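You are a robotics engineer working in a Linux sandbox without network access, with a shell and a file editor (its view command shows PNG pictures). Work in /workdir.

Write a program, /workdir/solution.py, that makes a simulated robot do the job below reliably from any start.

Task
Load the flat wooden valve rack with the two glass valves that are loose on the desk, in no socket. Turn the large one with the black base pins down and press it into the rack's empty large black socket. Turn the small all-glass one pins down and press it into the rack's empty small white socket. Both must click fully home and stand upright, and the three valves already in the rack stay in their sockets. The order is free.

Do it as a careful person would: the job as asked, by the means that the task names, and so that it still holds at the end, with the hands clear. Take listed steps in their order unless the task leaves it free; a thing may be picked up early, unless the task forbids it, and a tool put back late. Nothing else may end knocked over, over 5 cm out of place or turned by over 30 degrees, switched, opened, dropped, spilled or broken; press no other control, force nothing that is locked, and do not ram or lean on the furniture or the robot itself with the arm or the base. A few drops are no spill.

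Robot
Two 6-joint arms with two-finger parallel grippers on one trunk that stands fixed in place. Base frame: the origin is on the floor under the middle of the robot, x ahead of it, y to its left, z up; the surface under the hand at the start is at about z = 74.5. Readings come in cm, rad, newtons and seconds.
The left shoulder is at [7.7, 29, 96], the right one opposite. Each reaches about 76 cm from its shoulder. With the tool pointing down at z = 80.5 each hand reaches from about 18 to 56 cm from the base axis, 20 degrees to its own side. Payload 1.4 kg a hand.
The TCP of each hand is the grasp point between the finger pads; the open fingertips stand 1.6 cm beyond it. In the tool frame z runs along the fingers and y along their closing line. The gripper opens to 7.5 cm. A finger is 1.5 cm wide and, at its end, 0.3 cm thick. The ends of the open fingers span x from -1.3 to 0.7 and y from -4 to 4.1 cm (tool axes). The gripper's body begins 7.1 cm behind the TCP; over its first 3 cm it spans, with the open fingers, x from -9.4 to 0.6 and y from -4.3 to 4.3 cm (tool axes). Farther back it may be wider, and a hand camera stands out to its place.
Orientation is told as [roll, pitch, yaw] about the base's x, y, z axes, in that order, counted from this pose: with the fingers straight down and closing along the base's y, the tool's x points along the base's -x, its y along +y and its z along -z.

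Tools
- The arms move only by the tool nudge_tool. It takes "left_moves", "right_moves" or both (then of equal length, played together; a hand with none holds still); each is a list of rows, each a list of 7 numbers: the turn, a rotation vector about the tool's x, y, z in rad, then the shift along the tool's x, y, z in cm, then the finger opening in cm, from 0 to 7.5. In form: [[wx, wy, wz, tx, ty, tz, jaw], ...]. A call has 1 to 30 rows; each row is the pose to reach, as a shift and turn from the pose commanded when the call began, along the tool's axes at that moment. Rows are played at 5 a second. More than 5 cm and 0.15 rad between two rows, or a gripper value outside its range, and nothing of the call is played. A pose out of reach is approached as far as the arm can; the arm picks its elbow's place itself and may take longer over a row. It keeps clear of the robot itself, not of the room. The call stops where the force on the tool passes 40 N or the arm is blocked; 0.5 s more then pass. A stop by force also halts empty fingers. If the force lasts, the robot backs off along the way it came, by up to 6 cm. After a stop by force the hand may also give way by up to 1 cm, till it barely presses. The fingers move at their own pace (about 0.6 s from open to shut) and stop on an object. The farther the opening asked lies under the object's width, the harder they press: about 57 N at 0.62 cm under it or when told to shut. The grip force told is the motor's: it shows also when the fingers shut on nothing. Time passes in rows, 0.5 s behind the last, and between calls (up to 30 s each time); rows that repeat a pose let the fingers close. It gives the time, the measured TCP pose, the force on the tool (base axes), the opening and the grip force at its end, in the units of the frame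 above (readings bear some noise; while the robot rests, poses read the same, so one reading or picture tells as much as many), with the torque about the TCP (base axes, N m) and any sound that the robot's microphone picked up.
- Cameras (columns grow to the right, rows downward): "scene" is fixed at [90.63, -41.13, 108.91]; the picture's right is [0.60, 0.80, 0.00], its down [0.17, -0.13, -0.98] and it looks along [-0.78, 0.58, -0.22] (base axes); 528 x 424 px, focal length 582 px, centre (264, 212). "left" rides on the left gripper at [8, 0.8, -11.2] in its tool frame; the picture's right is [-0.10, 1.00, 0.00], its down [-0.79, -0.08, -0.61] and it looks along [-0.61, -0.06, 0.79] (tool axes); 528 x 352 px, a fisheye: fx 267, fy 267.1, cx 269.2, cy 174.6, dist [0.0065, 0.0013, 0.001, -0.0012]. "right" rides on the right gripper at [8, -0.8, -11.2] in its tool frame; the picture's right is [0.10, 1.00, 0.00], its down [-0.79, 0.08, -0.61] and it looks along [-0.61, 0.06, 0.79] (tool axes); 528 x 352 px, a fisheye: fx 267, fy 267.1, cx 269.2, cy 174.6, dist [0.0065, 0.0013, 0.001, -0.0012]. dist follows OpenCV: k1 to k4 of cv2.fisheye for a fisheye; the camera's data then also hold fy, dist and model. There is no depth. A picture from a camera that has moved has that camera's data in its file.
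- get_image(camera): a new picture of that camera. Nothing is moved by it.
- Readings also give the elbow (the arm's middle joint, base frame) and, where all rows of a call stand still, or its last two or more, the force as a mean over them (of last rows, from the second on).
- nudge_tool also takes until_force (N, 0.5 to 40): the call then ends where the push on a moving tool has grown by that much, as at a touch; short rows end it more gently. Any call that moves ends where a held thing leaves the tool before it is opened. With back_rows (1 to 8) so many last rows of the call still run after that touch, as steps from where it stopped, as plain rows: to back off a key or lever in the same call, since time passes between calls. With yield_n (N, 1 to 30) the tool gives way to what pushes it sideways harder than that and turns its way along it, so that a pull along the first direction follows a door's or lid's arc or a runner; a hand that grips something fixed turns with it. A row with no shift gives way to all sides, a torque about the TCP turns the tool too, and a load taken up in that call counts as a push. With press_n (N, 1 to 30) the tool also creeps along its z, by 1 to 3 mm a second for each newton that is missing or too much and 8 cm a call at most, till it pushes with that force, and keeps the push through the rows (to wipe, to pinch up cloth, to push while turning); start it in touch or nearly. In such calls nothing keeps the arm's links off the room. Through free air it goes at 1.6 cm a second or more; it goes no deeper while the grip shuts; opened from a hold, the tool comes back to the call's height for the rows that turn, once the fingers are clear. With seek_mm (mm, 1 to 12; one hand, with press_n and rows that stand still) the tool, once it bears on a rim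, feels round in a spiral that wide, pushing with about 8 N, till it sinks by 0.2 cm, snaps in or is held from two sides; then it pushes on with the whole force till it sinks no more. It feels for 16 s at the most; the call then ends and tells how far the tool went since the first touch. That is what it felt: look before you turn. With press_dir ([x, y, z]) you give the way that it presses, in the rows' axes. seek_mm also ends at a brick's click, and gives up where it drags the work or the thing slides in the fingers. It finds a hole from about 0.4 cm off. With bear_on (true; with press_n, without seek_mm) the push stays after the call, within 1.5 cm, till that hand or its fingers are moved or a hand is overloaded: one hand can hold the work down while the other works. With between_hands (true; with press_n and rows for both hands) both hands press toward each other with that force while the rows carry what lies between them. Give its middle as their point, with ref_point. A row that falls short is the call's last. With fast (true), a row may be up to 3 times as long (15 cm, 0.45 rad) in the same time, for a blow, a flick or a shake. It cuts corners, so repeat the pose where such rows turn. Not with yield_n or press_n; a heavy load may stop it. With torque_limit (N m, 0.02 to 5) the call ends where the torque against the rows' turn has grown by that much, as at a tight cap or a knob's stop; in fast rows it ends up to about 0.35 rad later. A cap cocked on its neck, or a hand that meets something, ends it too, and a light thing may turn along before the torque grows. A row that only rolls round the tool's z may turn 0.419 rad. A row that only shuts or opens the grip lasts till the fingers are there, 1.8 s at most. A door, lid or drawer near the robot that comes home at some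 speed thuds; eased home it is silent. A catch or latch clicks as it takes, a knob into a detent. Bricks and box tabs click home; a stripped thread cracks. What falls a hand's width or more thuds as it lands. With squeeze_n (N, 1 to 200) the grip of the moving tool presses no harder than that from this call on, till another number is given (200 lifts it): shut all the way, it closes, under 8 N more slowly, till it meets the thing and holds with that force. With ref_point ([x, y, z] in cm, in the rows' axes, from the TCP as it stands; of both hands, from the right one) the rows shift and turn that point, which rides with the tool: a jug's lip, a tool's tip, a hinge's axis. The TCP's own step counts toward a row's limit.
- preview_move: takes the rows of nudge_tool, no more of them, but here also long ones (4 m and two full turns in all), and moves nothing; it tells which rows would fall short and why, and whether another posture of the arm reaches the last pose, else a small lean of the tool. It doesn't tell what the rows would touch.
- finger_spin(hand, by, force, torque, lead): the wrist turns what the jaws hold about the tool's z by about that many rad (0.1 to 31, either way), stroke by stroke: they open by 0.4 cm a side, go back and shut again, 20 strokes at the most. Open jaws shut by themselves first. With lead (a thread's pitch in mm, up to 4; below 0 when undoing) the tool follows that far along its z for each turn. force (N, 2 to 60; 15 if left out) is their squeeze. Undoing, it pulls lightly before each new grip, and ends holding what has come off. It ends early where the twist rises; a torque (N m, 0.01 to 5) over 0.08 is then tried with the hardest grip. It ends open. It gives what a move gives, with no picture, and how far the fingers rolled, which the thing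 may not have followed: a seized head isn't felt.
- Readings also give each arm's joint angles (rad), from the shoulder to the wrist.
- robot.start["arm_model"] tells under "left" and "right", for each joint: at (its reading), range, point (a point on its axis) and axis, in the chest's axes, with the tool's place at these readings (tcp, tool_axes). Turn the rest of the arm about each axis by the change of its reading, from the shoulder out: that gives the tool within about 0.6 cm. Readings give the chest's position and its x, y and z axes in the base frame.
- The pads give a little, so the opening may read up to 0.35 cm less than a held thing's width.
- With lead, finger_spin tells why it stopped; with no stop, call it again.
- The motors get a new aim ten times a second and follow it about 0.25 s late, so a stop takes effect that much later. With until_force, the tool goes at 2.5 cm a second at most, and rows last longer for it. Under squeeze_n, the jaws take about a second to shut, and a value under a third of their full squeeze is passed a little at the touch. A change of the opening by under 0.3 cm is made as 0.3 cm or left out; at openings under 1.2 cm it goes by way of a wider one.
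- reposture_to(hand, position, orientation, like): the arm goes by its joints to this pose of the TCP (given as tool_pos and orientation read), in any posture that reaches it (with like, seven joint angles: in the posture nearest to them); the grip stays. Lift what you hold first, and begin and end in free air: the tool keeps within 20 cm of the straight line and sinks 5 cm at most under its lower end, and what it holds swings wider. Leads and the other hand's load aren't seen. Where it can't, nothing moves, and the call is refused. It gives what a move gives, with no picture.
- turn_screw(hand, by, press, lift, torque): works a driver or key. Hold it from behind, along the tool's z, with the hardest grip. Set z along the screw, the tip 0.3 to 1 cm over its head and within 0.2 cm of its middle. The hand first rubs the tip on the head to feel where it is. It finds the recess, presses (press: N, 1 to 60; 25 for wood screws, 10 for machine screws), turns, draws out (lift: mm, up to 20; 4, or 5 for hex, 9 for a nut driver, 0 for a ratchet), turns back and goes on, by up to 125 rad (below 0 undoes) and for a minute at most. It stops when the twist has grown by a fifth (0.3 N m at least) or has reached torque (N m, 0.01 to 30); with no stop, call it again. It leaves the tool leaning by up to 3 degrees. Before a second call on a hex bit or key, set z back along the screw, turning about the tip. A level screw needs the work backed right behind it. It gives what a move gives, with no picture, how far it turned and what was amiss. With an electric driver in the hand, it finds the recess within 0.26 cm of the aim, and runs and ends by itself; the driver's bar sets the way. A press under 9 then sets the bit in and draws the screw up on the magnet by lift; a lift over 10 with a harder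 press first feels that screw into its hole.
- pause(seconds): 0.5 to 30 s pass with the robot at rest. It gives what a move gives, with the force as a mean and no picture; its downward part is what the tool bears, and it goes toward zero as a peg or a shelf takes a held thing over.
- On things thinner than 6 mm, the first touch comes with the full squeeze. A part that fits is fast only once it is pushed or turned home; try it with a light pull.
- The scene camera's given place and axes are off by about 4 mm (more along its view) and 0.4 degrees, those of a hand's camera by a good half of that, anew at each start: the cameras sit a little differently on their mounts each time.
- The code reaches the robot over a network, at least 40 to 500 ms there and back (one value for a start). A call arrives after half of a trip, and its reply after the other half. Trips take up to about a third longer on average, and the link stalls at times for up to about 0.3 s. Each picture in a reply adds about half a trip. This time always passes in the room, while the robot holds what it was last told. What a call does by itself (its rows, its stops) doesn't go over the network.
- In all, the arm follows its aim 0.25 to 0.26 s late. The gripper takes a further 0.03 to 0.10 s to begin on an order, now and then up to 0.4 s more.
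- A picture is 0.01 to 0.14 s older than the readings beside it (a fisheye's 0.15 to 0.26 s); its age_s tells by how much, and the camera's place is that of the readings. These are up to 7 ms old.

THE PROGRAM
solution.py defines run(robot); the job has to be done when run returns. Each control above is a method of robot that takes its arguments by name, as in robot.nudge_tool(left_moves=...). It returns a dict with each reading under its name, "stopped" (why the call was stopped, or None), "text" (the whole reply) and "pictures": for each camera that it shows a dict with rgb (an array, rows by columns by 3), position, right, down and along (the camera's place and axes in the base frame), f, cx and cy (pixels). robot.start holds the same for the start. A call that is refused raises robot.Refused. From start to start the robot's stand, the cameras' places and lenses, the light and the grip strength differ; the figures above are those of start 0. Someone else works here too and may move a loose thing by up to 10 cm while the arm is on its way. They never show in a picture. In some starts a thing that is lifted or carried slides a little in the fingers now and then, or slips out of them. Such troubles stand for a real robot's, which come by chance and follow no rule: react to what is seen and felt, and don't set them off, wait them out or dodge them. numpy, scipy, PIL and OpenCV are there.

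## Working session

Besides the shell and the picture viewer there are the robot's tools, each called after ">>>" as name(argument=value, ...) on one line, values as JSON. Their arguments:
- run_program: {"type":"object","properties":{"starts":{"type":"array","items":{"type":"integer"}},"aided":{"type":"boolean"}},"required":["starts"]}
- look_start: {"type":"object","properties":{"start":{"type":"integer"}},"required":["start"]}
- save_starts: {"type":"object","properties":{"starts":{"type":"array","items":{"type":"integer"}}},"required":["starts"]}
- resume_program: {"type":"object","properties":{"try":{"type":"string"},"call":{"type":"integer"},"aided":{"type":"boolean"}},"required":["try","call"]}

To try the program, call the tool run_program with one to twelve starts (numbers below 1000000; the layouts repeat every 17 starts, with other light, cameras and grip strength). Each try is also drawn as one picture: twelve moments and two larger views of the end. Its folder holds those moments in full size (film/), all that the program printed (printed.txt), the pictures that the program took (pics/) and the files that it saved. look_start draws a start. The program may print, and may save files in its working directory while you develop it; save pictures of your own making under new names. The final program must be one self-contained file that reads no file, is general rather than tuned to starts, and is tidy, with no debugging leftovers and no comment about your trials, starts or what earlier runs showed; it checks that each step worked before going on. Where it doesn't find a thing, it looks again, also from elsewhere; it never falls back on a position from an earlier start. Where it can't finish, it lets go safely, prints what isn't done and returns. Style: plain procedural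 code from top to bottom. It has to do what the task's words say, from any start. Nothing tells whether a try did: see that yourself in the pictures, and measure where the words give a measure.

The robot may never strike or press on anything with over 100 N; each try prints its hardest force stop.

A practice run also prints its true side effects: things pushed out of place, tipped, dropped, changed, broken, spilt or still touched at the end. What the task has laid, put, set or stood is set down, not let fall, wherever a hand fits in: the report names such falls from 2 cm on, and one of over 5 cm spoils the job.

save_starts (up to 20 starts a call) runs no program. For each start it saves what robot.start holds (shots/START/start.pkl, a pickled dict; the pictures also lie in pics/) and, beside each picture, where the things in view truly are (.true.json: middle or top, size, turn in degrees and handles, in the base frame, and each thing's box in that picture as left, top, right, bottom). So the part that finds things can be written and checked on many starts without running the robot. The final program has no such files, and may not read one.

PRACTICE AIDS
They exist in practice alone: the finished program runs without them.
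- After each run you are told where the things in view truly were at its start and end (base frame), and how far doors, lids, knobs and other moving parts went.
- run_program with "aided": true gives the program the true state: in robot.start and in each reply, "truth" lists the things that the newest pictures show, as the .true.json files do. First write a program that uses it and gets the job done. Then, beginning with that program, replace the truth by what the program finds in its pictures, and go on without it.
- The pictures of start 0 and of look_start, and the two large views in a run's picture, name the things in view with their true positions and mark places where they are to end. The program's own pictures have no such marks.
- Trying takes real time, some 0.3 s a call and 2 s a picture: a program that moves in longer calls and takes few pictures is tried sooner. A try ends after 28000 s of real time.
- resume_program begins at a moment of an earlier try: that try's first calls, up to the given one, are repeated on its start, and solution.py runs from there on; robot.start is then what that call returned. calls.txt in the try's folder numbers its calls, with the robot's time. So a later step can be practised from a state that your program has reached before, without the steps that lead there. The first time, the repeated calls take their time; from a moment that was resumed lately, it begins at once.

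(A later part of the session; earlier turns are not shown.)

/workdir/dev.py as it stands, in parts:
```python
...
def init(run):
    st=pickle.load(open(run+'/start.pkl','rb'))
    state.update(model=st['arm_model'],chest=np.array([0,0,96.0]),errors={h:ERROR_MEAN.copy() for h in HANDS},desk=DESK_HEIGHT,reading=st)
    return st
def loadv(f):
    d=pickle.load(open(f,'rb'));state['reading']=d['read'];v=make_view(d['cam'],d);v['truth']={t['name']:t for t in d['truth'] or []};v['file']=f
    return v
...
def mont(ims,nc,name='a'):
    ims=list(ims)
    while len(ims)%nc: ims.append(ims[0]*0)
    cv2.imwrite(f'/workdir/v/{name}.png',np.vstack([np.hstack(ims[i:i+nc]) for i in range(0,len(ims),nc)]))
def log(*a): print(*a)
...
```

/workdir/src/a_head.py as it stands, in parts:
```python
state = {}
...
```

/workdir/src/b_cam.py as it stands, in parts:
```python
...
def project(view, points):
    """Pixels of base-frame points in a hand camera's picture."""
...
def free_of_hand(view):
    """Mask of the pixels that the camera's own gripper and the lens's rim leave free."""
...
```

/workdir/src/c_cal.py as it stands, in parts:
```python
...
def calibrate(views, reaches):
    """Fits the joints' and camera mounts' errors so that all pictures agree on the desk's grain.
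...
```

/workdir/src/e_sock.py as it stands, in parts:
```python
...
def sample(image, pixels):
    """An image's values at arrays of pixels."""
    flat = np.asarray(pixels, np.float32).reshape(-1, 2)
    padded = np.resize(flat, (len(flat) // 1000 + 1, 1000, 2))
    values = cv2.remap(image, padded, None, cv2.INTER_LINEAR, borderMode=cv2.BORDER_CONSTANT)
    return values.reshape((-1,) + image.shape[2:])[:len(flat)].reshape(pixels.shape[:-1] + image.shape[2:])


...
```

```bash
cd /workdir; cat src/a_0.py src/a_1const.py src/a_2const.py src/a_head.py src/b_cam.py
```

```text
import cv2
import numpy as np
from scipy.ndimage import gaussian_filter, map_coordinates
from scipy.optimize import least_squares
from scipy.spatial.transform import Rotation

HANDS = ("left", "right")
JOINTS = [0, 1, 3, 4, 5, 6]
UP = np.array([0.0, 0.0, 1.0])
DOWN = np.diag([-1.0, 1.0, -1.0])
FLIP = np.diag([1.0, -1.0, -1.0])

# Gripper, in the tool frame: a finger's corners as (x, outward from the pad, z), and the body.
FINGER = [(-0.3, 0, 1.7), (0.4, 0.3, 1.7), (0.7, 0, 0.0), (0.8, 1.2, -2.5), (0.8, 0, -7.1), (0.8, 2.9, -6.0),
          (-1.4, 0, 0.0), (-6.0, 0, -6.5), (-6.0, 2.9, -6.5)]
PALM = np.array([(x, y, z) for x in (-9.4, 0.6) for y in (-5.0, 5.0) for z in (-7.1, -12.0)])

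# The desk in front of the robot, as a grid of cells.
DESK_HEIGHT, DESK_CORNER, DESK_CELLS, CELL = 74.5, np.array([18.0, -30.0]), (240, 560), 0.125

# An arm's errors: joint offsets, joint give (rad per N m), the camera mount's turn and shift.
ERROR_MEAN = np.zeros(18)
ERROR_SPREAD = np.r_[np.radians([2, 2, 2, 3, 3, 3]), np.radians([0.01, 0.15, 0.2, 0.6, 0.6, 0.6]), [0.004] * 3, [0.2] * 3]
PLAY_SPREAD = np.radians([0.15, 0.1, 0.1, 0.2, 0.2, 0.2])

# The joints' stiffness (N m per rad), and how far friction keeps each behind its aim (rad).
STIFFNESS = np.array([80.0, 80, 80, 20, 10, 10])
STICK = np.radians([0.2, 0.68, 0.36, 0.25, 0.25, 0.25])


HAND_POINTS = np.array([(x, side * (3.75 + out), z) for x, out, z in FINGER for side in (-1, 1)] + list(PALM)
                       + [(x, y, z) for x in (6, 10) for y in (-2.8, 2.8) for z in (-9.2, -13.2)]
                       + [(x, y, -20) for x in (-9, 0) for y in (-5, 5)])

# Survey poses of the left hand (the right one's are mirrored): yaw, lean, sideways tip, x, y, z.
SURVEY = [(0, 0, 0, 34, 10, 95), (-70, 10, 0, 38, 9, 93), (35, 15, 0, 38, 12, 93), (-25, 25, 0, 48, 8, 94),
          (-100, 25, 0, 40, 2, 94), (-20, 15, 30, 40, 4, 95), (-40, 15, -30, 38, 12, 95)]


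# The two kinds of valve and their sockets (cm). Lengths run along the valve from its glass top.
LARGE = {"name": "large valve", "radius": 1.5, "foot": 1.58, "shoulder": 6.0, "body": 8.05, "length": 9.4,
         "rounding": (1.2, 0.1),
         "ring": 0.87, "pins": np.arange(0, 360, 45.0), "socket_radius": 1.62, "socket_top": 3.8, "dark": True}
SMALL = {"name": "small valve", "radius": 1.03, "foot": 1.03, "shoulder": 3.5, "body": 4.95, "length": 5.6,
         "rounding": (0.8, 0.3),
         "ring": 0.585, "pins": np.arange(36, 360, 36.0), "socket_radius": 1.1, "socket_top": 3.1, "dark": False}


state = {}


# ---------------------------------------------------------------- geometry

def turn(vector):
    return Rotation.from_rotvec(vector).as_matrix()


def turn_of(matrix):
    return Rotation.from_matrix(matrix).as_rotvec()


def about_z(degrees):
    return turn([0, 0, np.radians(degrees)])


def unit(vector):
    return vector / np.linalg.norm(vector, axis=-1, keepdims=True)


def nearest_turn(matrix):
    u, _, v = np.linalg.svd(np.array(matrix, float))
    return u @ v


def leaning(yaw, lean):
    """Tool axes with the fingers down, leaning by `lean` degrees toward the heading `yaw`."""
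    return about_z(yaw) @ turn([0, -np.radians(lean), 0]) @ DOWN


# ---------------------------------------------------------------- arms

def forward(hand, q):
    """Tool axes, TCP, and the points and axes of the six joints at the joint angles q."""
    model, chest = state["model"][hand], state["chest"]
    R, shift, points, axes = np.eye(3), np.zeros(3), [], []
    for angle, k in zip(q, JOINTS):
        axis, point = unit(np.array(model["axis"][k])), np.array(model["point"][k])
        points.append(R @ point + shift + chest)
        axes.append(R @ axis)
        step = turn(axis * (angle - model["at"][k]))
        shift, R = shift + R @ (point - step @ point), R @ step
    tool = nearest_turn(model["tool_axes"]).T
    return R @ tool, R @ model["tcp"] + shift + chest, np.array(points), np.array(axes)


def inverse(hand, R, p):
    """Joint angles for (arrays of) tool poses, and how far they stay from the joints' ends (rad)."""
    model = state["model"][hand]
    P, A, at, ends = (np.array(model[k])[JOINTS] for k in ("point", "axis", "at", "range"))
    side, out = A[0, 2], np.cross(A[1], UP)
    wrist = P[4] + A[4] * np.dot(P[5] - P[4], A[4])
    chain = np.array([P[1], P[2], P[3], wrist]) - P[0]
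    chain = np.c_[chain @ out, chain[:, 2]]
    links = np.diff(chain, axis=0)
    length, slope = np.linalg.norm(links, axis=1), np.arctan2(*links.T) % (2 * np.pi)
    slope[0] = np.arctan2(*links[0])
    W = p + R @ (np.array(model["tool_axes"]) @ (wrist - model["tcp"])) - P[0] - state["chest"]
    heading, z = np.arctan2(W[..., 1], W[..., 0]), R[..., 2]
    radial = np.stack([np.cos(heading), np.sin(heading), 0 * heading], -1)
    pitch = (np.arctan2((z * radial).sum(-1), z[..., 2]) + 1) % (2 * np.pi) - 1
    swing = np.arcsin(np.clip((z * np.cross(UP, radial)).sum(-1), -1, 1))
    r = np.hypot(W[..., 0], W[..., 1]) - length[2] * np.sin(pitch) - chain[0, 0]
    h = W[..., 2] - length[2] * np.cos(pitch) - chain[0, 1]
    cosine = (r * r + h * h - length[0] ** 2 - length[1] ** 2) / (2 * length[0] * length[1])
    bend = np.arccos(np.clip(cosine, -1, 1))
    lift = np.arctan2(r, h) - np.arctan2(length[1] * np.sin(bend), length[0] + length[1] * np.cos(bend))
    x = radial * np.cos(pitch)[..., None] - UP * np.sin(pitch)[..., None]
    roll = np.arctan2((np.cross(x, R[..., 0]) * z).sum(-1), (x * R[..., 0]).sum(-1))
    q = np.stack([side * heading, at[1] + lift - slope[0], at[2] + bend - slope[1] + slope[0],
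                  at[3] + pitch - lift - bend - slope[2] + slope[1], np.pi / 2 - side * swing, side * roll], -1)
    margin = np.minimum(np.minimum(q - ends[:, 0], ends[:, 1] - q).min(-1), bend - 0.2)
    return q, np.where(np.abs(cosine) < 1, margin, -np.abs(cosine))


def read_pose(hand):
    reading = state["reading"]
    R = Rotation.from_euler("xyz", reading[hand + "_orientation"]).as_matrix() @ DOWN
    return R, np.array(reading[hand + "_tool_pos"], float)


def read_joints(hand):
    """The joint angles that belong to the tool's reading, which is finer than the joints' own."""
    return inverse(hand, *read_pose(hand))[0]


def weight_torques(hand, q):
    """Rough torques (N m) that the arm's own weight puts on its joints."""
    R, _, P, A = forward(hand, q)
    masses = [(1, 1.4, (P[1] + P[2]) / 2), (2, 1.0, (P[2] + P[3]) / 2), (3, 0.5, P[4]), (5, 0.9, P[5] + 4 * R[:, 2])]
    return np.array([sum(-0.0981 * mass * A[j] @ np.cross(at - P[j], UP) for last, mass, at in masses if last >= j)
                     for j in range(6)])


# ---------------------------------------------------------------- cameras

def project(view, points):
    """Pixels of base-frame points in a hand camera's picture."""
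    X = (np.asarray(points, float) - view["c"]) @ view["R"]
    r = np.hypot(X[..., 0], X[..., 1]) + 1e-9
    angle = np.arctan2(r, X[..., 2])
    scale = angle * np.polyval(view["lens"], angle * angle) / r
    return view["centre"] + view["focal"] * X[..., :2] * scale[..., None]


def own_rays(view, pixels):
    """Rays through pixels, in the camera's own axes."""
    xy = (np.asarray(pixels, float) - view["centre"]) / view["focal"]
    bent = np.linalg.norm(xy, axis=-1, keepdims=True) + 1e-9
    angle = bent
    for _ in range(4):
        angle = bent / np.polyval(view["lens"], angle * angle)
    return np.concatenate([xy / bent * np.sin(angle), np.cos(angle)], -1)


def make_view(hand, picture):
    R, p = read_pose(hand)
    q = read_joints(hand)
    axes = nearest_turn([picture["right"], picture["down"], picture["along"]]).T
    view = {"hand": hand, "q": q, "load": weight_torques(hand, q), "play": np.zeros(6),
            "mount": (R.T @ axes, R.T @ (picture["position"] - p)),
            "rgb": np.asarray(picture["rgb"], np.float32), "opening": state["reading"][hand + "_opening"],
            "centre": np.array([picture["cx"], picture["cy"]]) - 0.5, "focal": np.array([picture["f"], picture["fy"]]),
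            "lens": np.r_[np.array(picture["dist"])[::-1], 1.0]}
    place_view(view)
    return view


def joint_errors(hand, load):
    errors = state["errors"][hand]
    return errors[:6] + errors[6:12] * load


def place_view(view):
    """Sets the camera's true place from the joint readings and what is known of their errors."""
    hand = view["hand"]
    errors = state["errors"][hand]
    R, p, points, axes = forward(hand, view["q"] + joint_errors(hand, view["load"]) + view["play"])
    view["tool"] = R, p
    view["R"] = R @ turn(errors[12:15]) @ view["mount"][0]
    view["c"] = p + R @ (view["mount"][1] + errors[15:18])
    view["by_joint"] = np.vstack([axes.T, np.cross(axes, view["c"] - points).T])


def finger_outline(side, opening):
    """Corner points of one finger in the tool frame."""
    y = opening / 2
    return np.array([[x, side * (y + out), z] for x, out, z in FINGER])


def free_of_hand(view):
    """Mask of the pixels that the camera's own gripper and the lens's rim leave free."""
    rows, columns = view["rgb"].shape[:2]
    mask = np.zeros((rows, columns), np.uint8)
    cv2.circle(mask, tuple(int(v) for v in view["centre"]), int(1.06 * view["focal"][0]), 1, -1)
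    R, p = view["tool"]
    for part in (finger_outline(-1, view["opening"]), finger_outline(1, view["opening"]), PALM):
        points = (part[:, None] + part[None]).reshape(-1, 3) / 2
        outline = cv2.convexHull(project(view, p + points @ R.T).astype(np.int32))
        cv2.fillPoly(mask, [outline], 0)
    return cv2.erode(mask, np.ones((11, 11), np.uint8))
```

```bash
cd /workdir; cat src/c_cal.py src/d_move.py src/e_sock.py
```

```text
# ---------------------------------------------------------------- calibration on the desk's grain

def desk_points(cells):
    cells = np.asarray(cells, float)
    return np.concatenate([DESK_CORNER + cells * CELL, np.full(cells.shape[:-1] + (1,), state["desk"])], -1)


def grain_map(view):
    """The picture laid flat on the desk, with only its fine pattern left, and where that is valid."""
    points = desk_points(np.stack(np.indices(DESK_CELLS), -1))
    pixels = project(view, points).astype(np.float32)
    valid = cv2.remap(free_of_hand(view), pixels, None, cv2.INTER_NEAREST)
    valid &= unit(view["c"] - points)[..., 2] > 0.45
    flat = cv2.remap(np.log(view["rgb"].mean(2) + 10), pixels, None, cv2.INTER_CUBIC, borderMode=cv2.BORDER_REPLICATE)
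    fine = cv2.GaussianBlur(flat, (0, 0), 0.9) - cv2.GaussianBlur(flat, (0, 0), 4)
    return fine / np.sqrt(cv2.GaussianBlur(fine * fine, (0, 0), 6) + 0.005 ** 2) * valid, valid


def match_grain(first, second, reach):
    """Patches of one grain map found again in another: both places and a weight matrix for each."""
    half, found = 18, []
    padded = np.pad(second[0], reach)
    whole = [cv2.erode(valid, np.ones((2 * half, 2 * half), np.uint8), borderValue=0) for _, valid in (first, second)]
    for i in range(half, DESK_CELLS[0] - half, 24):
        for j in range(half, DESK_CELLS[1] - half, 30):
            if not (whole[0][i, j] and second[1][i, j]):
                continue
            score = cv2.matchTemplate(padded[i - half:i + half + 2 * reach + 1, j - half:j + half + 2 * reach + 1],
                                      first[0][i - half:i + half + 1, j - half:j + half + 1], cv2.TM_CCORR)
            score /= (2 * half + 1) ** 2
            a, b = np.unravel_index(score.argmax(), score.shape)
            if score[a, b] < 0.25 or min(a, b) < 1 or max(a, b) >= 2 * reach:
                continue
            s = score[a - 1:a + 2, b - 1:b + 2].astype(float)
            cross = (s[2, 2] + s[0, 0] - s[0, 2] - s[2, 0]) / 4
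            bend = -np.array([[s[0, 1] + s[2, 1] - 2 * s[1, 1], cross], [cross, s[1, 0] + s[1, 2] - 2 * s[1, 1]]])
            if np.linalg.eigvalsh(bend)[0] > 1e-3:
                shift = np.array([a, b]) - reach + np.linalg.solve(bend, [s[2, 1] - s[0, 1], s[1, 2] - s[1, 0]]) / 2
                found.append([i, j, i + shift[0], j + shift[1], *np.linalg.cholesky(bend).T.ravel()])
    if len(found) < 8:
        return np.zeros((0, 8))
    found = np.array(found)
    warp, agree = cv2.estimateAffine2D(found[:, :2].copy(), found[:, 2:4].copy(), ransacReprojThreshold=3)
    if warp is None or agree.sum() < 8 or np.abs(warp[:, :2] - np.eye(2)).max() > 0.2:
        return np.zeros((0, 8))
    return found[agree.ravel() > 0]


def desk_hits(view, rays, column, size):
    """Where rays meet the desk, and the derivatives of that by all unknowns of the calibration."""
    d = rays @ view["R"].T
    reach = (state["desk"] - view["c"][2]) / d[:, 2]
    along = np.eye(3)[:2] - (d[:, :2] / d[:, 2:])[:, :, None] * UP
    by_turn = along @ np.cross(np.eye(3)[None], (d * reach[:, None])[:, None]).transpose(0, 2, 1)
    by_joint = np.concatenate([by_turn, along], 2) @ view["by_joint"]
    J = np.zeros((len(d), 2, size))
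    first = 18 * HANDS.index(view["hand"])
    J[:, :, first:first + 18] = np.concatenate(
        [by_joint, by_joint * view["load"], by_turn @ view["tool"][0], along @ view["tool"][0]], 2)
    J[:, :, 36] = d[:, :2] / d[:, 2:]
    J[:, :, column:column + 6] = by_joint
    return view["c"][:2] + d[:, :2] * reach[:, None], J


def calibrate(views, reaches):
    """Fits the joints' and camera mounts' errors so that all pictures agree on the desk's grain.
    Returns the number of patches that each picture shares with the others."""
    size = 37 + 6 * len(views)
    spread = np.r_[ERROR_SPREAD, ERROR_SPREAD, 0.15, np.tile(PLAY_SPREAD, len(views))]
    expected = np.r_[ERROR_MEAN, ERROR_MEAN, DESK_HEIGHT, np.zeros(size - 37)]
    for reach in reaches:
        maps = [grain_map(view) for view in views]
        links, shared = [], np.zeros(len(views), int)
        for i in range(len(views)):
            for j in range(i):
                found = match_grain(maps[i], maps[j], reach)
                if len(found):
                    rays = [own_rays(views[k], project(views[k], desk_points(found[:, c:c + 2])))
                            for k, c in ((i, 0), (j, 2))]
                    links.append((i, j, *rays, found[:, 4:].reshape(-1, 2, 2) / 0.03))
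                    shared[[i, j]] += len(found)
        for soft in np.geomspace(reach, 1.5, 8):
            x = np.r_[state["errors"]["left"], state["errors"]["right"], state["desk"],
                      np.ravel([view["play"] for view in views])]
            H, g = np.diag(spread ** -2), (x - expected) / spread ** 2
            cost=0 #DBG
            for i, j, rays_i, rays_j, weight in links:
                a, Ja = desk_hits(views[i], rays_i, 37 + 6 * i, size)
                b, Jb = desk_hits(views[j], rays_j, 37 + 6 * j, size)
                miss = (weight @ (a - b)[..., None])[..., 0]
                trust = 1 / (1 + (miss * miss).sum(1) / soft ** 2)
                J = (weight @ (Ja - Jb) * trust[:, None, None]).reshape(-1, size)
                cost+=(soft**2*(1-trust)).sum() #DBG
                H += J.T @ J
                g += J.T @ (miss * trust[:, None]).ravel()
            x -= np.linalg.solve(H, g)
            state['H']=H;state['cost']=(cost,((x-expected)**2/spread**2)[:37].sum(),((x-expected)**2/spread**2)[37:].sum()) #DBG
            state["errors"], state["desk"] = {"left": x[:18], "right": x[18:36]}, x[36]
            for view, play in zip(views, x[37:].reshape(-1, 6)):
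                view["play"] = play
                place_view(view)
    return shared


# ---------------------------------------------------------------- moving

def true_pose(hand):
    q = read_joints(hand)
    return forward(hand, q + joint_errors(hand, weight_torques(hand, q)))[:2]


def as_read(hand, R, p):
    """The joint readings at which the tool truly has the given pose."""
    q = inverse(hand, R, p)[0]
    return q - joint_errors(hand, weight_torques(hand, q))


def play(hand, aims, **options):
    """Aims the motors at each of the joint vectors in turn. False if the move was stopped."""
    R, p = forward(hand, state["aim"][hand])[:2]
    moves = [[float(v) for v in (*turn_of(R.T @ Rk), *(R.T @ (pk - p)), state["jaw"][hand])]
             for Rk, pk in (forward(hand, q)[:2] for q in aims)]
    state["reading"] = state["robot"].nudge_tool(**{hand + "_moves": moves}, **options)
    state["aim"][hand] = read_joints(hand) if state["reading"]["stopped"] else aims[-1]
    trace(hand, options, moves) #DBG
    return not state["reading"]["stopped"]


def set_jaw(hand, opening, **options):
    state["jaw"][hand] = opening
    return play(hand, [state["aim"][hand]] * 3, **options)


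def spring(hand, q, force):
    """How far beyond q the motors must aim for the tool to press straight down with this force."""
    _, p, points, axes = forward(hand, q + joint_errors(hand, weight_torques(hand, q)))
    return np.cross(axes, p - points) @ UP * -force / 100 / STIFFNESS


def drive(hand, goals, force=0.0):
    """Takes the joints through the goals, aiming ahead by their friction and pressing down with a force."""
    aims, last, at = [], read_joints(hand), state["aim"][hand]
    for goal in goals:
        state["lead"][hand] = np.clip(state["lead"][hand] + 15 * (goal - last), -STICK, STICK)
        aim = goal + state["lead"][hand] + spring(hand, goal, force)
        (R0, p0), (R1, p1) = forward(hand, at)[:2], forward(hand, aim)[:2]
        count = int(max(np.linalg.norm(p1 - p0) / 4.8, np.linalg.norm(turn_of(R0.T @ R1)) / 0.145)) + 1
        aims += [at + (aim - at) * (k + 1) / count for k in range(count)]
        last, at = goal, aim
    return all(play(hand, aims[first:first + 28] + aims[first:first + 28][-1:]) for first in range(0, len(aims), 28))


def follow(hand, path, step):
    """Follows a function from [0, 1] to joint readings in rows of at most `step` cm."""
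    shares = np.linspace(0, 1, 21)
    poses = [forward(hand, path(s))[:2] for s in shares]
    effort = [max(np.linalg.norm(b[1] - a[1]) / step, np.linalg.norm(turn_of(a[0].T @ b[0])) / min(0.12, 0.06 * step))
              for a, b in zip(poses, poses[1:])]
    spent = np.r_[0, np.cumsum(effort) + 1e-9 * np.arange(1, 21)]
    marks = np.linspace(0, 1, int(1.3 * spent[-1]) + 3)[1:]
    eased = np.interp(marks, [0, 0.2, 0.7, 1], [0, 0.15, 0.85, 1])
    return drive(hand, [path(s) for s in np.interp(eased * spent[-1], spent, shares)])


def pose_error(hand, R, p):
    now = true_pose(hand)
    return np.linalg.norm(now[1] - p), np.degrees(np.linalg.norm(turn_of(now[0].T @ R)))


def move(hand, R, p, step=2.0, within=None):
    """Moves the tool in a straight line; with `within` (cm), corrects until it is that near."""
    for _ in range(5 if within else 1):
        R0, p0 = true_pose(hand)
        w = turn_of(R0.T @ R)
        if not follow(hand, lambda s: as_read(hand, R0 @ turn(s * w), p0 + s * (p - p0)), step):
            return False
        distance, angle = pose_error(hand, R, p)
        if not within or (distance < within and angle < 8 * within):
            break
    return True


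def travel(hand, R, p, step=3.5):
    """Moves the tool through free air by its joints, never lower than the ends of the way."""
    q0, q1 = read_joints(hand), as_read(hand, R, p)
    low = [(HAND_POINTS @ Rk.T + pk)[:, 2].min() for Rk, pk in (forward(hand, q)[:2] for q in (q0, q1))]

    def path(s):
        Rk, pk = forward(hand, q0 + s * (q1 - q0))[:2]
        return inverse(hand, Rk, pk + UP * max(0, low[0] + s * (low[1] - low[0]) - (HAND_POINTS @ Rk.T + pk)[:, 2].min()))[0]

    return follow(hand, path, step)


def look(hand):
    view = make_view(hand, state["robot"].get_image(camera=hand)["pictures"][hand])
    return view


def park(hand):
    travel(hand, leaning(0, 10), np.array([30.0, 36.0 if hand == "left" else -36.0, 100.0]))


def survey():
    """Takes pictures of the desk and the rack with both hands from many sides."""
    views = []
    park("left")
    for hand, side in (("right", -1), ("left", 1)):
        for yaw, lean, tip, x, y, z in SURVEY:
            travel(hand, leaning(side * yaw, lean) @ turn([np.radians(side * tip), 0, 0]), np.array([x, side * y + 3, z]))
            views.append(look(hand))
        park(hand)
    return views


# ---------------------------------------------------------------- finding the sockets

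def sample(image, pixels):
    """An image's values at arrays of pixels."""
    flat = np.asarray(pixels, np.float32).reshape(-1, 2)
    padded = np.resize(flat, (len(flat) // 1000 + 1, 1000, 2))
    values = cv2.remap(image, padded, None, cv2.INTER_LINEAR, borderMode=cv2.BORDER_CONSTANT)
    return values.reshape((-1,) + image.shape[2:])[:len(flat)].reshape(pixels.shape[:-1] + image.shape[2:])


def best_of(score, start, spread, rounds=14, count=300):
    """Climbs a score that takes many candidates at once, by sampling ever nearer round the best ones."""
    random = np.random.default_rng(0)
    best, shape = np.array(start, float), np.diag(spread)
    middle = best
    for _ in range(rounds):
        candidates = np.vstack([best, middle, middle + random.normal(size=(count, len(best))) @ shape])
        scores = score(candidates)
        elite = candidates[np.argsort(-scores)[:count // 8]]
        best, middle = elite[0], elite.mean(0)
        shape = np.linalg.cholesky(0.3 * shape.T @ shape + np.cov(elite.T)).T
    return best, scores.max()


def circle(radius, degrees):
    angles = np.radians(degrees)
    return np.stack([radius * np.cos(angles), radius * np.sin(angles), 0 * angles * radius], -1)


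def seen_from_above(views, points):
    """The pictures laid onto level points and averaged."""
    total, weights = 0, 1e-9
    for view in views:
        pixels, offset = project(view, points), view["c"] - points
        weight = sample(free_of_hand(view).astype(np.float32), pixels) * unit(offset)[..., 2] ** 4 / (offset ** 2).sum(-1)
        total, weights = total + sample(view["rgb"], pixels) * weight[..., None], weights + weight
    return (total / weights[..., None]).astype(np.float32)


def socket_score(kind, views, poses):
    """How well a ring of brass contacts shows at each of the poses (x, y, z, heading)."""
    pitch = kind["pins"][1] - kind["pins"][0]
    angles = poses[:, 3:] + kind["pins"]
    spots = np.stack([circle(kind["ring"] * scale, angles + shift)
                      for scale, shift in ((1, 0), (1, pitch / 2), (1, -pitch / 2), (0.66, 0), (1.34, 0))])
    total, weights = 0, 1e-9
    for view in views:
        offset = view["c"] - poses[0, :3]
        if sample(free_of_hand(view), project(view, poses[0, :3] + circle(kind["ring"], kind["pins"]))).all():
            channel = view["rgb"][..., :2].mean(2) if kind["dark"] else -view["rgb"][..., 2]
            values = sample(cv2.GaussianBlur(channel, (0, 0), 0.6), project(view, poses[:, None, :3] + spots))
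            contrast = values[0] - values[1:].mean(0)
            weight = max(unit(offset)[2], 0) / (offset @ offset)
            total, weights = total + weight * (np.sign(contrast) * np.sqrt(np.abs(contrast))).mean(1), weights + weight
    return np.zeros(len(poses)) + total / weights


def fit_socket(kind, views, start, spread):
    """The socket's top (x, y, z), its heading and its score, near a first guess."""
    pose, score = best_of(lambda poses: socket_score(kind, views, poses), start, spread)
    headings = np.tile(pose, (len(kind["pins"]) + 1, 1))
    headings[:, 3] += np.r_[0, kind["pins"]]
    pose = headings[socket_score(kind, views, headings).argmax()]
    return pose, score


def find_socket(kind, views):
    """The best empty socket of this kind at the rack's height, or None."""
    cell, height = 0.1, state["desk"] + kind["socket_top"]
    x, y = np.meshgrid(np.arange(35, 63, cell), np.arange(-30, 40, cell), indexing="ij")
    blue = np.log(seen_from_above(views, np.stack([x, y, height + 0 * x], -1)) + 20)
    flat = blue.mean(2) if kind["dark"] else -blue[..., 2]
    r = np.hypot(*(np.indices((45, 45)) - 22)) * cell
    pattern = (r > kind["socket_radius"]) + (0.5 if kind["dark"] else 0.3) * (np.abs(r - kind["ring"]) < 0.15)
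    match = cv2.matchTemplate(np.pad(flat, 22, "edge"), (pattern - pattern.mean()).astype(np.float32), cv2.TM_CCORR)
    fits = []
    for _ in range(6):
        i, j = np.unravel_index(match.argmax(), match.shape)
        match[max(i - 15, 0):i + 15, max(j - 15, 0):j + 15] = match.min()
        fits.append(fit_socket(kind, views, [x[i, j], y[i, j], height, 0], [0.15, 0.15, 0.1, 12]))
    pose, score = max(fits, key=lambda fit: fit[1])
    log("socket", pose, np.array([f[1] for f in fits])) #DBG
    return pose if score > 1.0 else None
```

```bash
cd /workdir; cat src/f_valve.py src/g_insert.py src/x_dbg.py; cat dev.py p1.py p2.py
```

```text
# ---------------------------------------------------------------- finding the valves

def outline(kind, camera, tops, axes):
    """Points on the outlines of valves (glass tops, axes toward the pins) as a camera sees them, with their normals."""
    tops, axes = tops[:, None], axes[:, None]
    side = unit(np.cross(axes, tops - camera))
    along = np.linspace(kind["rounding"][0], kind["body"] - kind["rounding"][1], 16)[:, None]
    radius = np.where(along > kind["shoulder"], kind["foot"], kind["radius"])
    points = [tops + along * axes + sign * radius * side for sign in (-1, 1)]
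    normals = [sign * side + 0 * along for sign in (-1, 1)]
    arc = np.radians(np.linspace(20, 160, 9))[:, None]
    for end, sign in ((0, -1), (-1, 1)):
        middle, rounding = tops + along[end] * axes, kind["rounding"][end]
        normal = np.cos(arc) * side + sign * np.sin(arc) * unit(np.cross(middle - camera, side))
        across = unit(normal - (normal * axes).sum(-1, keepdims=True) * axes)
        points.append(middle + (radius[end] - rounding) * across + rounding * normal)
        normals.append(normal)
    return np.concatenate(points, 1), np.concatenate(normals, 1)


def edge_map(view):
    """Per pixel, how strong an edge is and (as a doubled angle) which way it runs."""
    if "edges" not in view:
        image = cv2.GaussianBlur(np.log(view["rgb"] + 25), (0, 0), 0.7)
        image = image - 0.5 * image.mean(2, keepdims=True)
        dx, dy = (cv2.Sobel(image, cv2.CV_32F, *order, scale=1 / 8) for order in ((1, 0), (0, 1)))
        doubled = np.dstack([(dx * dx - dy * dy).sum(2), (2 * dx * dy).sum(2)])
        strength = np.sqrt((dx * dx + dy * dy).sum(2, keepdims=True)) + 1e-6
        view["edges"] = doubled / strength ** 2 * np.log1p(strength / 0.02)
    return view["edges"]


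def outline_score(kind, view, tops, axes):
    points, normals = outline(kind, view["c"], tops, axes)
    pixels = project(view, points)
    n = unit(project(view, points + 0.05 * normals) - pixels)
    doubled = np.stack([n[..., 0] ** 2 - n[..., 1] ** 2, 2 * n[..., 0] * n[..., 1]], -1)
    on, off = ((sample(edge_map(view), pixels + out * n) * doubled).sum(-1) for out in (0, 3))
    return on - 0.5 * np.maximum(off, 0)
# ---------------------------------------------------------------- pressing a valve in

def tool_height(hand):
    return true_pose(hand)[1][2]


def touch_down(hand, R, p):
    """Lowers the tool over p in small steps until the valve bears on something. Returns where that is."""
    move(hand, R, p + 0.6 * UP, step=1.0, within=0.15)
    for height in np.arange(0.3, -1.6, -0.25):
        drive(hand, [as_read(hand, R, p + height * UP)])
        if tool_height(hand) > p[2] + height + 0.35:
            break
    return np.r_[p[:2], tool_height(hand)]


def press_home(hand, R, p):
    """Presses straight down, ever harder, until the click is heard."""
    clicked = False
    for force in (4, 8, 12, 16, 20, 23, 26, 29):
        drive(hand, [as_read(hand, R, np.r_[p[:2], tool_height(hand)])] * 2, force)
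        clicked = "snap" in state["reading"]["text"]
        if clicked:
            break
    drive(hand, [as_read(hand, R, np.r_[p[:2], tool_height(hand) + 0.2])], 1.0)
    return clicked


def feel_for_hole(hand, R, p, reach):
    """Sweeps the valve lightly from side to side over the socket, line by line, until the hole catches it.
    p is the tool's place with the valve on the socket's middle. Returns its place in the hole, or None."""
    outward = np.r_[(p - forward(hand, read_joints(hand))[2][0])[:2], 0]
    swing, outward = (0.8 + reach) / np.linalg.norm(outward), unit(outward)
    start = touch_down(hand, R, p - reach * outward)
    if start[2] < p[2] - 0.55:
        return true_pose(hand)[1]
    ends, advance, side, held = [true_pose(hand)[1]], 0.0, 0, 0
    while (ends[-1] - p) @ outward < reach + 0.1 and advance < 2 * reach + 0.8:
        goals, last_side, side = [], side, -1 if side > 0 else 1
        for share in np.linspace(0.2, 1, 5):
            advance += 0 if held else 0.016
            q = as_read(hand, R, start + advance * outward)
            q[0] += swing * (last_side + share * (side - last_side))
            goals.append(q)
        drive(hand, goals, 1.5)
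        ends.append(true_pose(hand)[1])
        short = np.linalg.norm(ends[-1] - ends[-2]) < 0.55 + reach and last_side != 0
        held = held + 1 if short or ends[-1][2] < start[2] - 0.25 else 0
        log('    sweep',np.array([(ends[-1]-p)@outward,(ends[-1]-p)@np.cross(UP,outward),(ends[-1]-p)[2],np.linalg.norm(ends[-1] - ends[-2])]),held) #DBG
        if held == 2:
            return (ends[-1] + ends[-2]) / 2
    return None


import pickle,os,time
np.set_printoptions(precision=2,suppress=True,linewidth=170)
DBG={'n':0,'calls':0}
def log(*a): print(*a,file=open('log.txt','a'))
def truth(n):
    for t in state['reading'].get('truth') or DBG.get('truth') or []:
        if t['name']==n: return t
def trace(hand,options,moves):
    pickle.dump((hand,options,moves,{k:v for k,v in state['reading'].items() if k!='pictures'}),open('moves.pkl','ab'))
    r=state['reading'];R,p=true_pose(hand);DBG['calls']+=1
    extra=[l for l in r['text'].split('\n') if not l.startswith(('clock','left_','right_','chest','left joints','right joints'))]
    tv=[(t['name'][0],t['centre'],t['yaw'],t['tilt']) for t in r.get('truth') or [] if t['name'] in('power valve','driver valve') and t['name']==DBG.get('watch')]
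    log('#%d %s t=%.1f'%(DBG['calls'],hand[0],r['clock']),p,'F',r[hand+'_wrist_force'],'jaw',r[hand+'_opening'],r[hand+'_gripper_force'],options or '',*tv,*extra,*(['e',np.degrees(state['aim'][hand]-read_joints(hand)).round(1)] if DBG.get('e') else []))
def look(hand,tag='v'):
    r=state['robot'].get_image(camera=hand);DBG['n']+=1;DBG['calls']+=1
    d=dict(r['pictures'][hand]);d['read']={k:v for k,v in state['reading'].items() if k not in('pictures','arm_model')};d['truth']=r.get('truth');d['cam']=hand
    d['state']={k:state[k] for k in state if k not in('robot','reading','model','views')}
    pickle.dump(d,open('s%03d_%s_%s.pkl'%(DBG['n'],hand,tag),'wb'))
    log('#%d look'%DBG['calls'],DBG['n'],hand,tag)
    if hand=='scene': return
    v=make_view(hand,d);v['truth']={t['name']:t for t in d['truth'] or []};v['n']=DBG['n']
    return v
def begin(robot,fresh=True):
    st=robot.start
    if 'arm_model' in st: pickle.dump(st,open('start.pkl','wb'))
    state.update(robot=robot,reading=st,model=st.get('arm_model'),chest=np.array([0,0,96.0]),errors={h:ERROR_MEAN.copy() for h in HANDS},desk=DESK_HEIGHT,jaw={h:7.5 for h in HANDS})
    if fresh: state.update(aim={h:read_joints(h) for h in HANDS},lead={h:np.zeros(6) for h in HANDS})
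import sys,pickle,glob,time,os
exec(''.join(open('/workdir/src/'+f).read() for f in sorted(os.listdir('/workdir/src')) if f[1]=='_' and f[0] in 'abcdefg' and f.endswith('.py')),globals())
np.set_printoptions(precision=2,suppress=True,linewidth=170)
def init(run):
    st=pickle.load(open(run+'/start.pkl','rb'))
    state.update(model=st['arm_model'],chest=np.array([0,0,96.0]),errors={h:ERROR_MEAN.copy() for h in HANDS},desk=DESK_HEIGHT,reading=st)
    return st
def loadv(f):
    d=pickle.load(open(f,'rb'));state['reading']=d['read'];v=make_view(d['cam'],d);v['truth']={t['name']:t for t in d['truth'] or []};v['file']=f
    return v
def draw(v,curves,sc=1.5,box=None):
    im=cv2.resize(v['rgb'][:,:,::-1].astype(np.uint8),None,fx=sc,fy=sc,interpolation=cv2.INTER_CUBIC)
    for P in curves:
        uv=np.round(((project(v,P)+.5)*sc-.5)*8).astype(np.int32)
        if len(uv)==1: cv2.circle(im,tuple(uv[0]),8,(0,0,255),-1,cv2.LINE_AA,3)
        else: cv2.polylines(im,[uv],False,(0,255,0),1,cv2.LINE_AA,3)
    if box is not None:
        u,h=project(v,box[0]),box[1];M=np.array([[1,0,-(u[0]-h)*sc],[0,1,-(u[1]-h)*sc]]).round()
        im=cv2.warpAffine(im,M,(int(2*h*sc),int(2*h*sc)))
    return im
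def truth_curves(v):
    a=np.linspace(0,2*np.pi,30);out=[]
    for n,t in v['truth'].items():
        if n=='valve rack':
            x,y,_=t['centre'];C=np.array([[x-4.5,y-15,76.7],[x+4.5,y-15,76.7],[x+4.5,y+15,76.7],[x-4.5,y+15,76.7],[x-4.5,y-15,76.7]])
            out+=[np.linspace(C[i],C[i+1],20) for i in range(4)]
        elif ('valve' in n or 'socket' in n) and 'size' in t and 'tester' not in n:
            out+=[np.c_[t['centre'][0]+t['size'][0]/2*np.cos(a),t['centre'][1]+t['size'][0]/2*np.sin(a),z+0*a] for z in t['foot_top_z']]
    return out
def mont(ims,nc,name='a'):
    ims=list(ims)
    while len(ims)%nc: ims.append(ims[0]*0)
    cv2.imwrite(f'/workdir/v/{name}.png',np.vstack([np.hstack(ims[i:i+nc]) for i in range(0,len(ims),nc)]))
def log(*a): print(*a)
def loadm(run):
    f=open(run+'/moves.pkl','rb');out=[]
    while True:
        try: out.append(pickle.load(f))
        except EOFError: return out
def jac(h,q):
    R,p,P,A=forward(h,q);return np.vstack([np.cross(A,p-P).T/100,A.T])
from dev import *
def ctx(run):
    init(run);st,d,T,shift=pickle.load(open(run+'/ctx.pkl','rb'));state.update(st);return T,shift
def fit(kind,views,top,axis,sp=0.3,st=0.05):
    B=np.linalg.svd(axis[None])[2][1:]
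    def sc(X):
        return sum(outline_score(kind,v,top+X[:,:3],unit(axis+X[:,3:]@B)).mean(1) for v in views)/len(views)-0.01*((X/[sp,sp,sp,st,st])**2).sum(1)
    x,s=best_of(sc,np.zeros(5),[sp,sp,sp,st,st]);return top+x[:3],unit(axis+x[3:]@B),s
def show(kind,v,top,axis,h=60,sc=3):
    P=outline(kind,v['c'],top[None],axis[None])[0][0]
    return draw(v,[p[None] for p in P],sc,(top+axis*kind['length']/2,h))
if __name__=='__main__':
  ims=[]
  for run,kind,name in(('runs/016_start0',SMALL,'driver valve'),('runs/007_start0',LARGE,'power valve')):
    T,shift=ctx(run);L=lambda n:loadv(glob.glob(run+'/s%03d*'%n)[0])
    vs=[L(15),L(16)];top=np.array(vs[0]['truth'][name]['centre'])+shift;top[2]=state['desk']
    t,a,s=fit(kind,vs,top,UP);print(t-top,a,s);ims+=[show(kind,v,t,a) for v in vs]
    vs=[L(18),L(19),L(20),L(25),L(26)];R,p=vs[3]['tool'];V=R@T[0].T;top=p-V@T[1]
    t,a,s=fit(kind,vs,top,V[:,2]);print(t-top,a-V[:,2],s);ims+=[show(kind,v,t,a) for v in vs[:2]+vs[3:]]
  mont(ims,4)
from dev import *
ims=[]
for run,ns in(('runs/016_start0',(1,4,9)),('runs/005_start7',(2,6,10))):
    init(run);fs=sorted(glob.glob(run+'/s0*.pkl'))
    for n in ns:
        v=loadv(fs[n]);I=cv2.GaussianBlur(v['rgb'],(0,0),0.8)
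        c=np.log(I[...,0]+10)-np.log(I[...,2]+10)
        px=project(v,desk_points(np.stack(np.indices(DESK_CELLS),-1)[::8,::8]));ok=sample(free_of_hand(v),px)>0
        ref=np.median(sample(c,px)[ok]);print(ref)
        g=np.clip(1-c/ref,0,1)
        ims+=[v['rgb'][:,:,::-1].astype(np.uint8),cv2.cvtColor((g*255).astype(np.uint8),cv2.COLOR_GRAY2BGR)]
mont([cv2.resize(i,None,fx=.75,fy=.75,interpolation=cv2.INTER_AREA) for i in ims],4)
```

```bash
cd /workdir; ls runs; ls runs/005_start7 | head -30; ls runs/016_start0 | head -60; sed -i 's/(2,6,10)/(2,5,8)/' p2.py; python p2.py; cat e4h.py e5h.py
```

```text
002_start1
003_start0
004_start0
005_start0
005_start7
006_start0
007_start0
008_start0
009_start0
010_start0
011_start0
012_start0
013_start0
014_start0
015_start0
016_start0
017_start0
018_start0
019_start0
020_start0
021_start0
022_start0
023_start0
024_start0
025_start0
calls.txt
film
film.png
log.txt
pics
printed.txt
s01_right_sv.pkl
s02_right_sv.pkl
s03_right_sv.pkl
s04_right_sv.pkl
s05_right_sv.pkl
s06_right_sv.pkl
s07_right_sv.pkl
s08_left_sv.pkl
s09_left_sv.pkl
s10_left_sv.pkl
s11_left_sv.pkl
s12_left_sv.pkl
s13_left_sv.pkl
s14_left_sv.pkl
solution.py
start.pkl
calls.txt
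ctx.pkl
film
film.png
log.txt
moves.pkl
pics
printed.txt
s001_right_v.pkl
s002_right_v.pkl
s003_right_v.pkl
s004_right_v.pkl
s005_right_v.pkl
s006_right_v.pkl
s007_right_v.pkl
s008_left_v.pkl
s009_left_v.pkl
s010_left_v.pkl
s011_left_v.pkl
s012_left_v.pkl
s013_left_v.pkl
s014_left_v.pkl
s015_right_pre.pkl
s016_right_at.pkl
s017_right_held.pkl
s018_left_h0.pkl
s019_right_h0.pkl
s020_left_h1.pkl
s021_right_h1.pkl
s022_scene_h1.pkl
s023_left_h2.pkl
s024_right_h2.pkl
s025_left_h3.pkl
s026_right_h3.pkl
s027_left_over.pkl
s028_left_over.pkl
solution.py
start.pkl
0.60065025
0.599342
0.74324167
0.7149623
0.7379372
0.5886221
def plan_handover(giver,taker,G,T,n=100000):
    # G,T: (R,p) of each tool in the valve's frame
    rng=np.random.default_rng(0)
    V=Rotation.random(n,random_state=0).as_matrix();p=rng.uniform([30,-10,88],[44,10,102],(n,3))
    sc=np.full(n,0.5)
    for h,(R,t) in((giver,G),(taker,T)):
        for back in(0,5):
            sc=np.minimum(sc,inverse(h,V@R,p+V@(t-back*R[:,2]))[1])
        low=p[:,2]+(V[:,2]@(HAND_POINTS@R.T+t).T).min(1)
        sc=np.minimum(sc,(low-86)*0.2)
    i=(sc-0.01*p[:,2]).argmax();log('handover',p[i],V[i][:,2],sc[i])
    return V[i],p[i]
def flip(name,shift,zg,zt,bg,bt,yg,yt):
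    DBG['watch']=name
    c=np.array(DBG['T'][name]['centre'])+shift;c[2]=state['desk']
    G=(leaning(yg,bg),np.array([0,0,zg]));T=(FLIP@leaning(yt,bt),np.array([0,0,zt]))
    R,p=G[0],c+G[1]
    travel('right',R,p+UP*12);move('right',R,p-R[:,2]*5,within=0.3);look('right','pre')
    move('right',R,p,step=1,within=0.15);look('right','at')
    set_jaw('right',0,squeeze_n=30)
    Rn,pn=true_pose('right');G=(Rn,pn-c)
    move('right',R,p+UP*14);look('right','held')
    V,o=plan_handover('right','left',G,T)
    travel('right',V@G[0],o+V@G[1]);move('right',V@G[0],o+V@G[1],within=0.3)
    Rn,pn=true_pose('right');V=Rn@G[0].T;o=pn-V@G[1]
    R,p=V@T[0],o+V@T[1]
    travel('left',R,p-R[:,2]*6-V[:,2]*2);move('left',R,p-R[:,2]*4,within=0.3);look('left','h0');look('right','h0')
    state['jaw']['left']=5.0
    move('left',R,p,step=1,within=0.1);look('left','h1');look('right','h1');look('scene','h1')
    set_jaw('left',0,squeeze_n=40);look('left','h2');look('right','h2')
    set_jaw('right',5.5)
    Rn,pn=true_pose('right');move('right',Rn,pn-Rn[:,2]*6,step=1.5);look('left','h3');look('right','h3')
    Rn,pn=true_pose('left');return (V.T@Rn,V.T@(pn-o))
def restore(robot,run):
    begin(robot,False);st,d,T,shift=pickle.load(open('/workdir/runs/'+run+'/ctx.pkl','rb'));state.update(st);DBG.update(d)
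    state['reading']=pickle.load(open('/workdir/runs/'+run+'/start.pkl','rb'));P={h:read_pose(h) for h in HANDS}
    f=open('/workdir/runs/'+run+'/moves.pkl','rb')
    while True:
        try: h,opt,mv,r=pickle.load(f)
        except EOFError: break
        R,p=P[h];P[h]=(R@turn(mv[-1][:3]),p+R@mv[-1][3:6])
    state.update(aim={h:inverse(h,*P[h])[0] for h in HANDS},lead={h:np.zeros(6) for h in HANDS});DBG['e']=1
    play('left',[state['aim']['left']])
    return T,shift
def axes_of(hand):
    q=read_joints(hand);P=forward(hand,q)[2];r=true_pose(hand)[1]-P[0];r[2]=0;r=unit(r);return r,np.cross(UP,r)
```

View /workdir/start0/pics/000_scene.png

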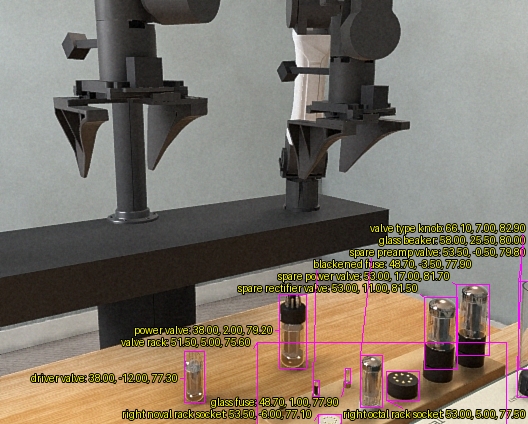

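View /workdir/v/a.png

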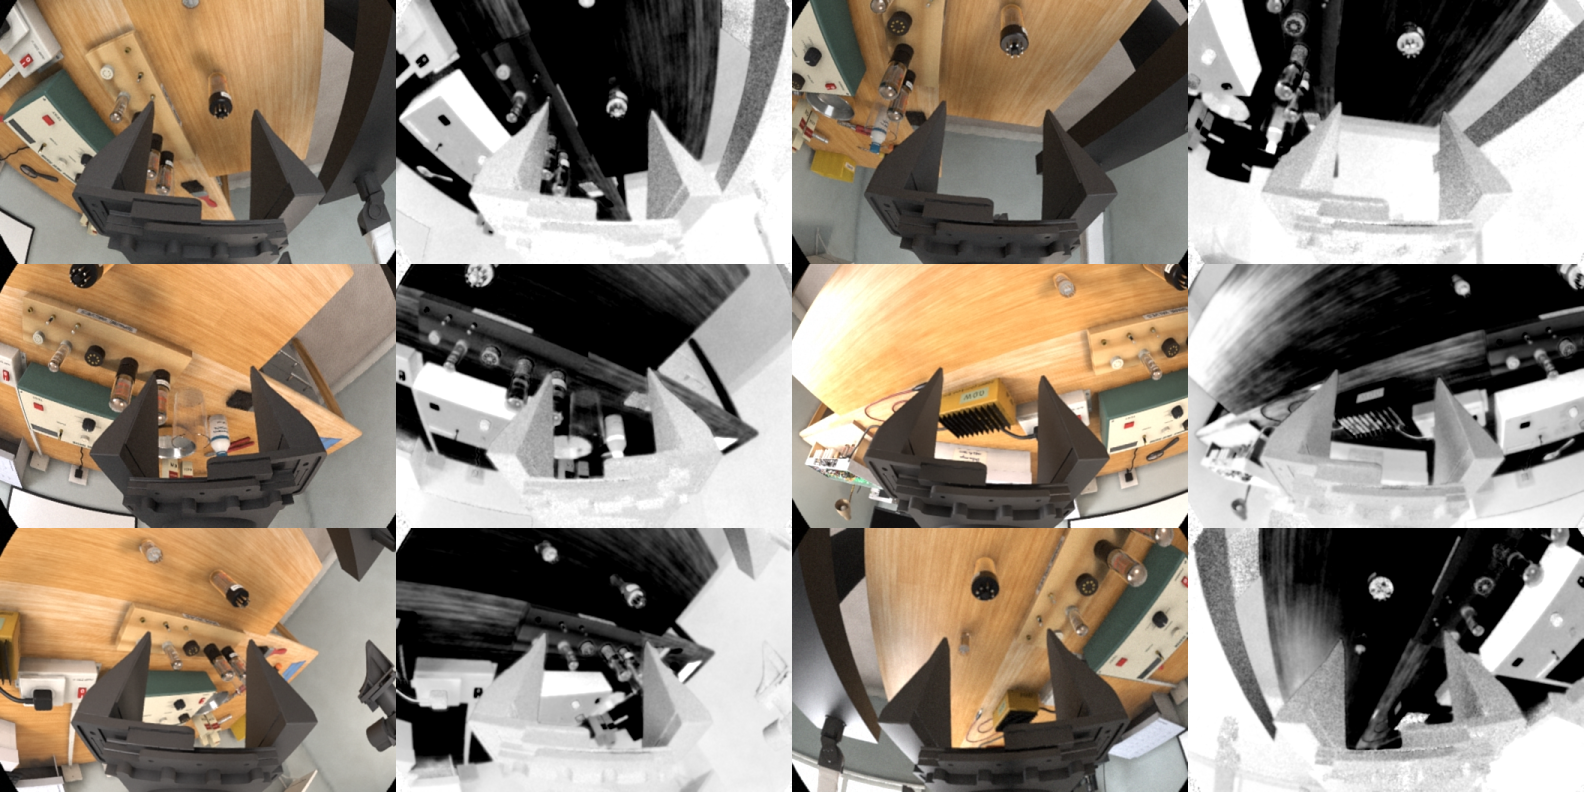

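```bash
cd /workdir; grep -h handover runs/007_start0/log.txt runs/016_start0/log.txt; cat > p3.py <<'E'
from dev import *
def odd_map(view):
    if "odd" not in view:
        image = cv2.GaussianBlur(view["rgb"], (0, 0), 0.8)
        around = cv2.medianBlur(image.astype(np.uint8), 61)
        change = np.log(image + 25) - np.log(around + 25.0)
        change = change - 0.6 * change.mean(2, keepdims=True)
        view["odd"] = cv2.GaussianBlur(np.clip(np.linalg.norm(change, axis=2) / 0.12 - 0.3, 0, 1).astype(np.float32), (0, 0), 1.5)
    return view["odd"]
def vote(views,heights):
    x,y=np.meshgrid(np.arange(18,62,.25),np.arange(-35,42,.25),indexing='ij')
    tot,w=0,0
    for v in views:
        P=np.stack([np.stack([x,y,state['desk']+h+0*x],-1) for h in heights]);px=project(v,P)
        ok=sample(free_of_hand(v).astype(np.float32),px)
        tot=tot+(ok*sample(odd_map(v),px)).mean(0);w=w+ok.mean(0)
    return tot/(w+1)
if __name__=='__main__':
  ims=[]
  for run in('runs/016_start0','runs/005_start7'):
    init(run);vs=[loadv(f) for f in sorted(glob.glob(run+'/s0*.pkl')+glob.glob(run+'/s1*.pkl'))[:14]]
    t=time.time();print(calibrate(vs,(40,10,6)),time.time()-t);pickle.dump(({k:state[k] for k in('errors','desk')},vs),open(run+'/cal.pkl','wb'))
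    g=lambda a:cv2.cvtColor((np.clip(a,0,1)*255).astype(np.uint8),cv2.COLOR_GRAY2BGR)
    ims+=[cv2.resize(g(a),(462,264)) for a in(vote(vs,[1,2,3,4,5]),odd_map(vs[1]),odd_map(vs[7]))]
  mont(ims,3)
E
python p3.py
```

```text
handover [ 40.09  -2.79 101.83] [-0.2  -0.98  0.02] 0.356846680308073
handover [41.57  8.   99.37] [-0.18 -0.98  0.09] 0.36342430132405323
[547 363 238 217 314 361 439 591 362 256 190 307 387 458] 3.54996919631958
[568 373 278 228 329 391 504 584 329 185 187 335 309 414] 3.2505364418029785
```

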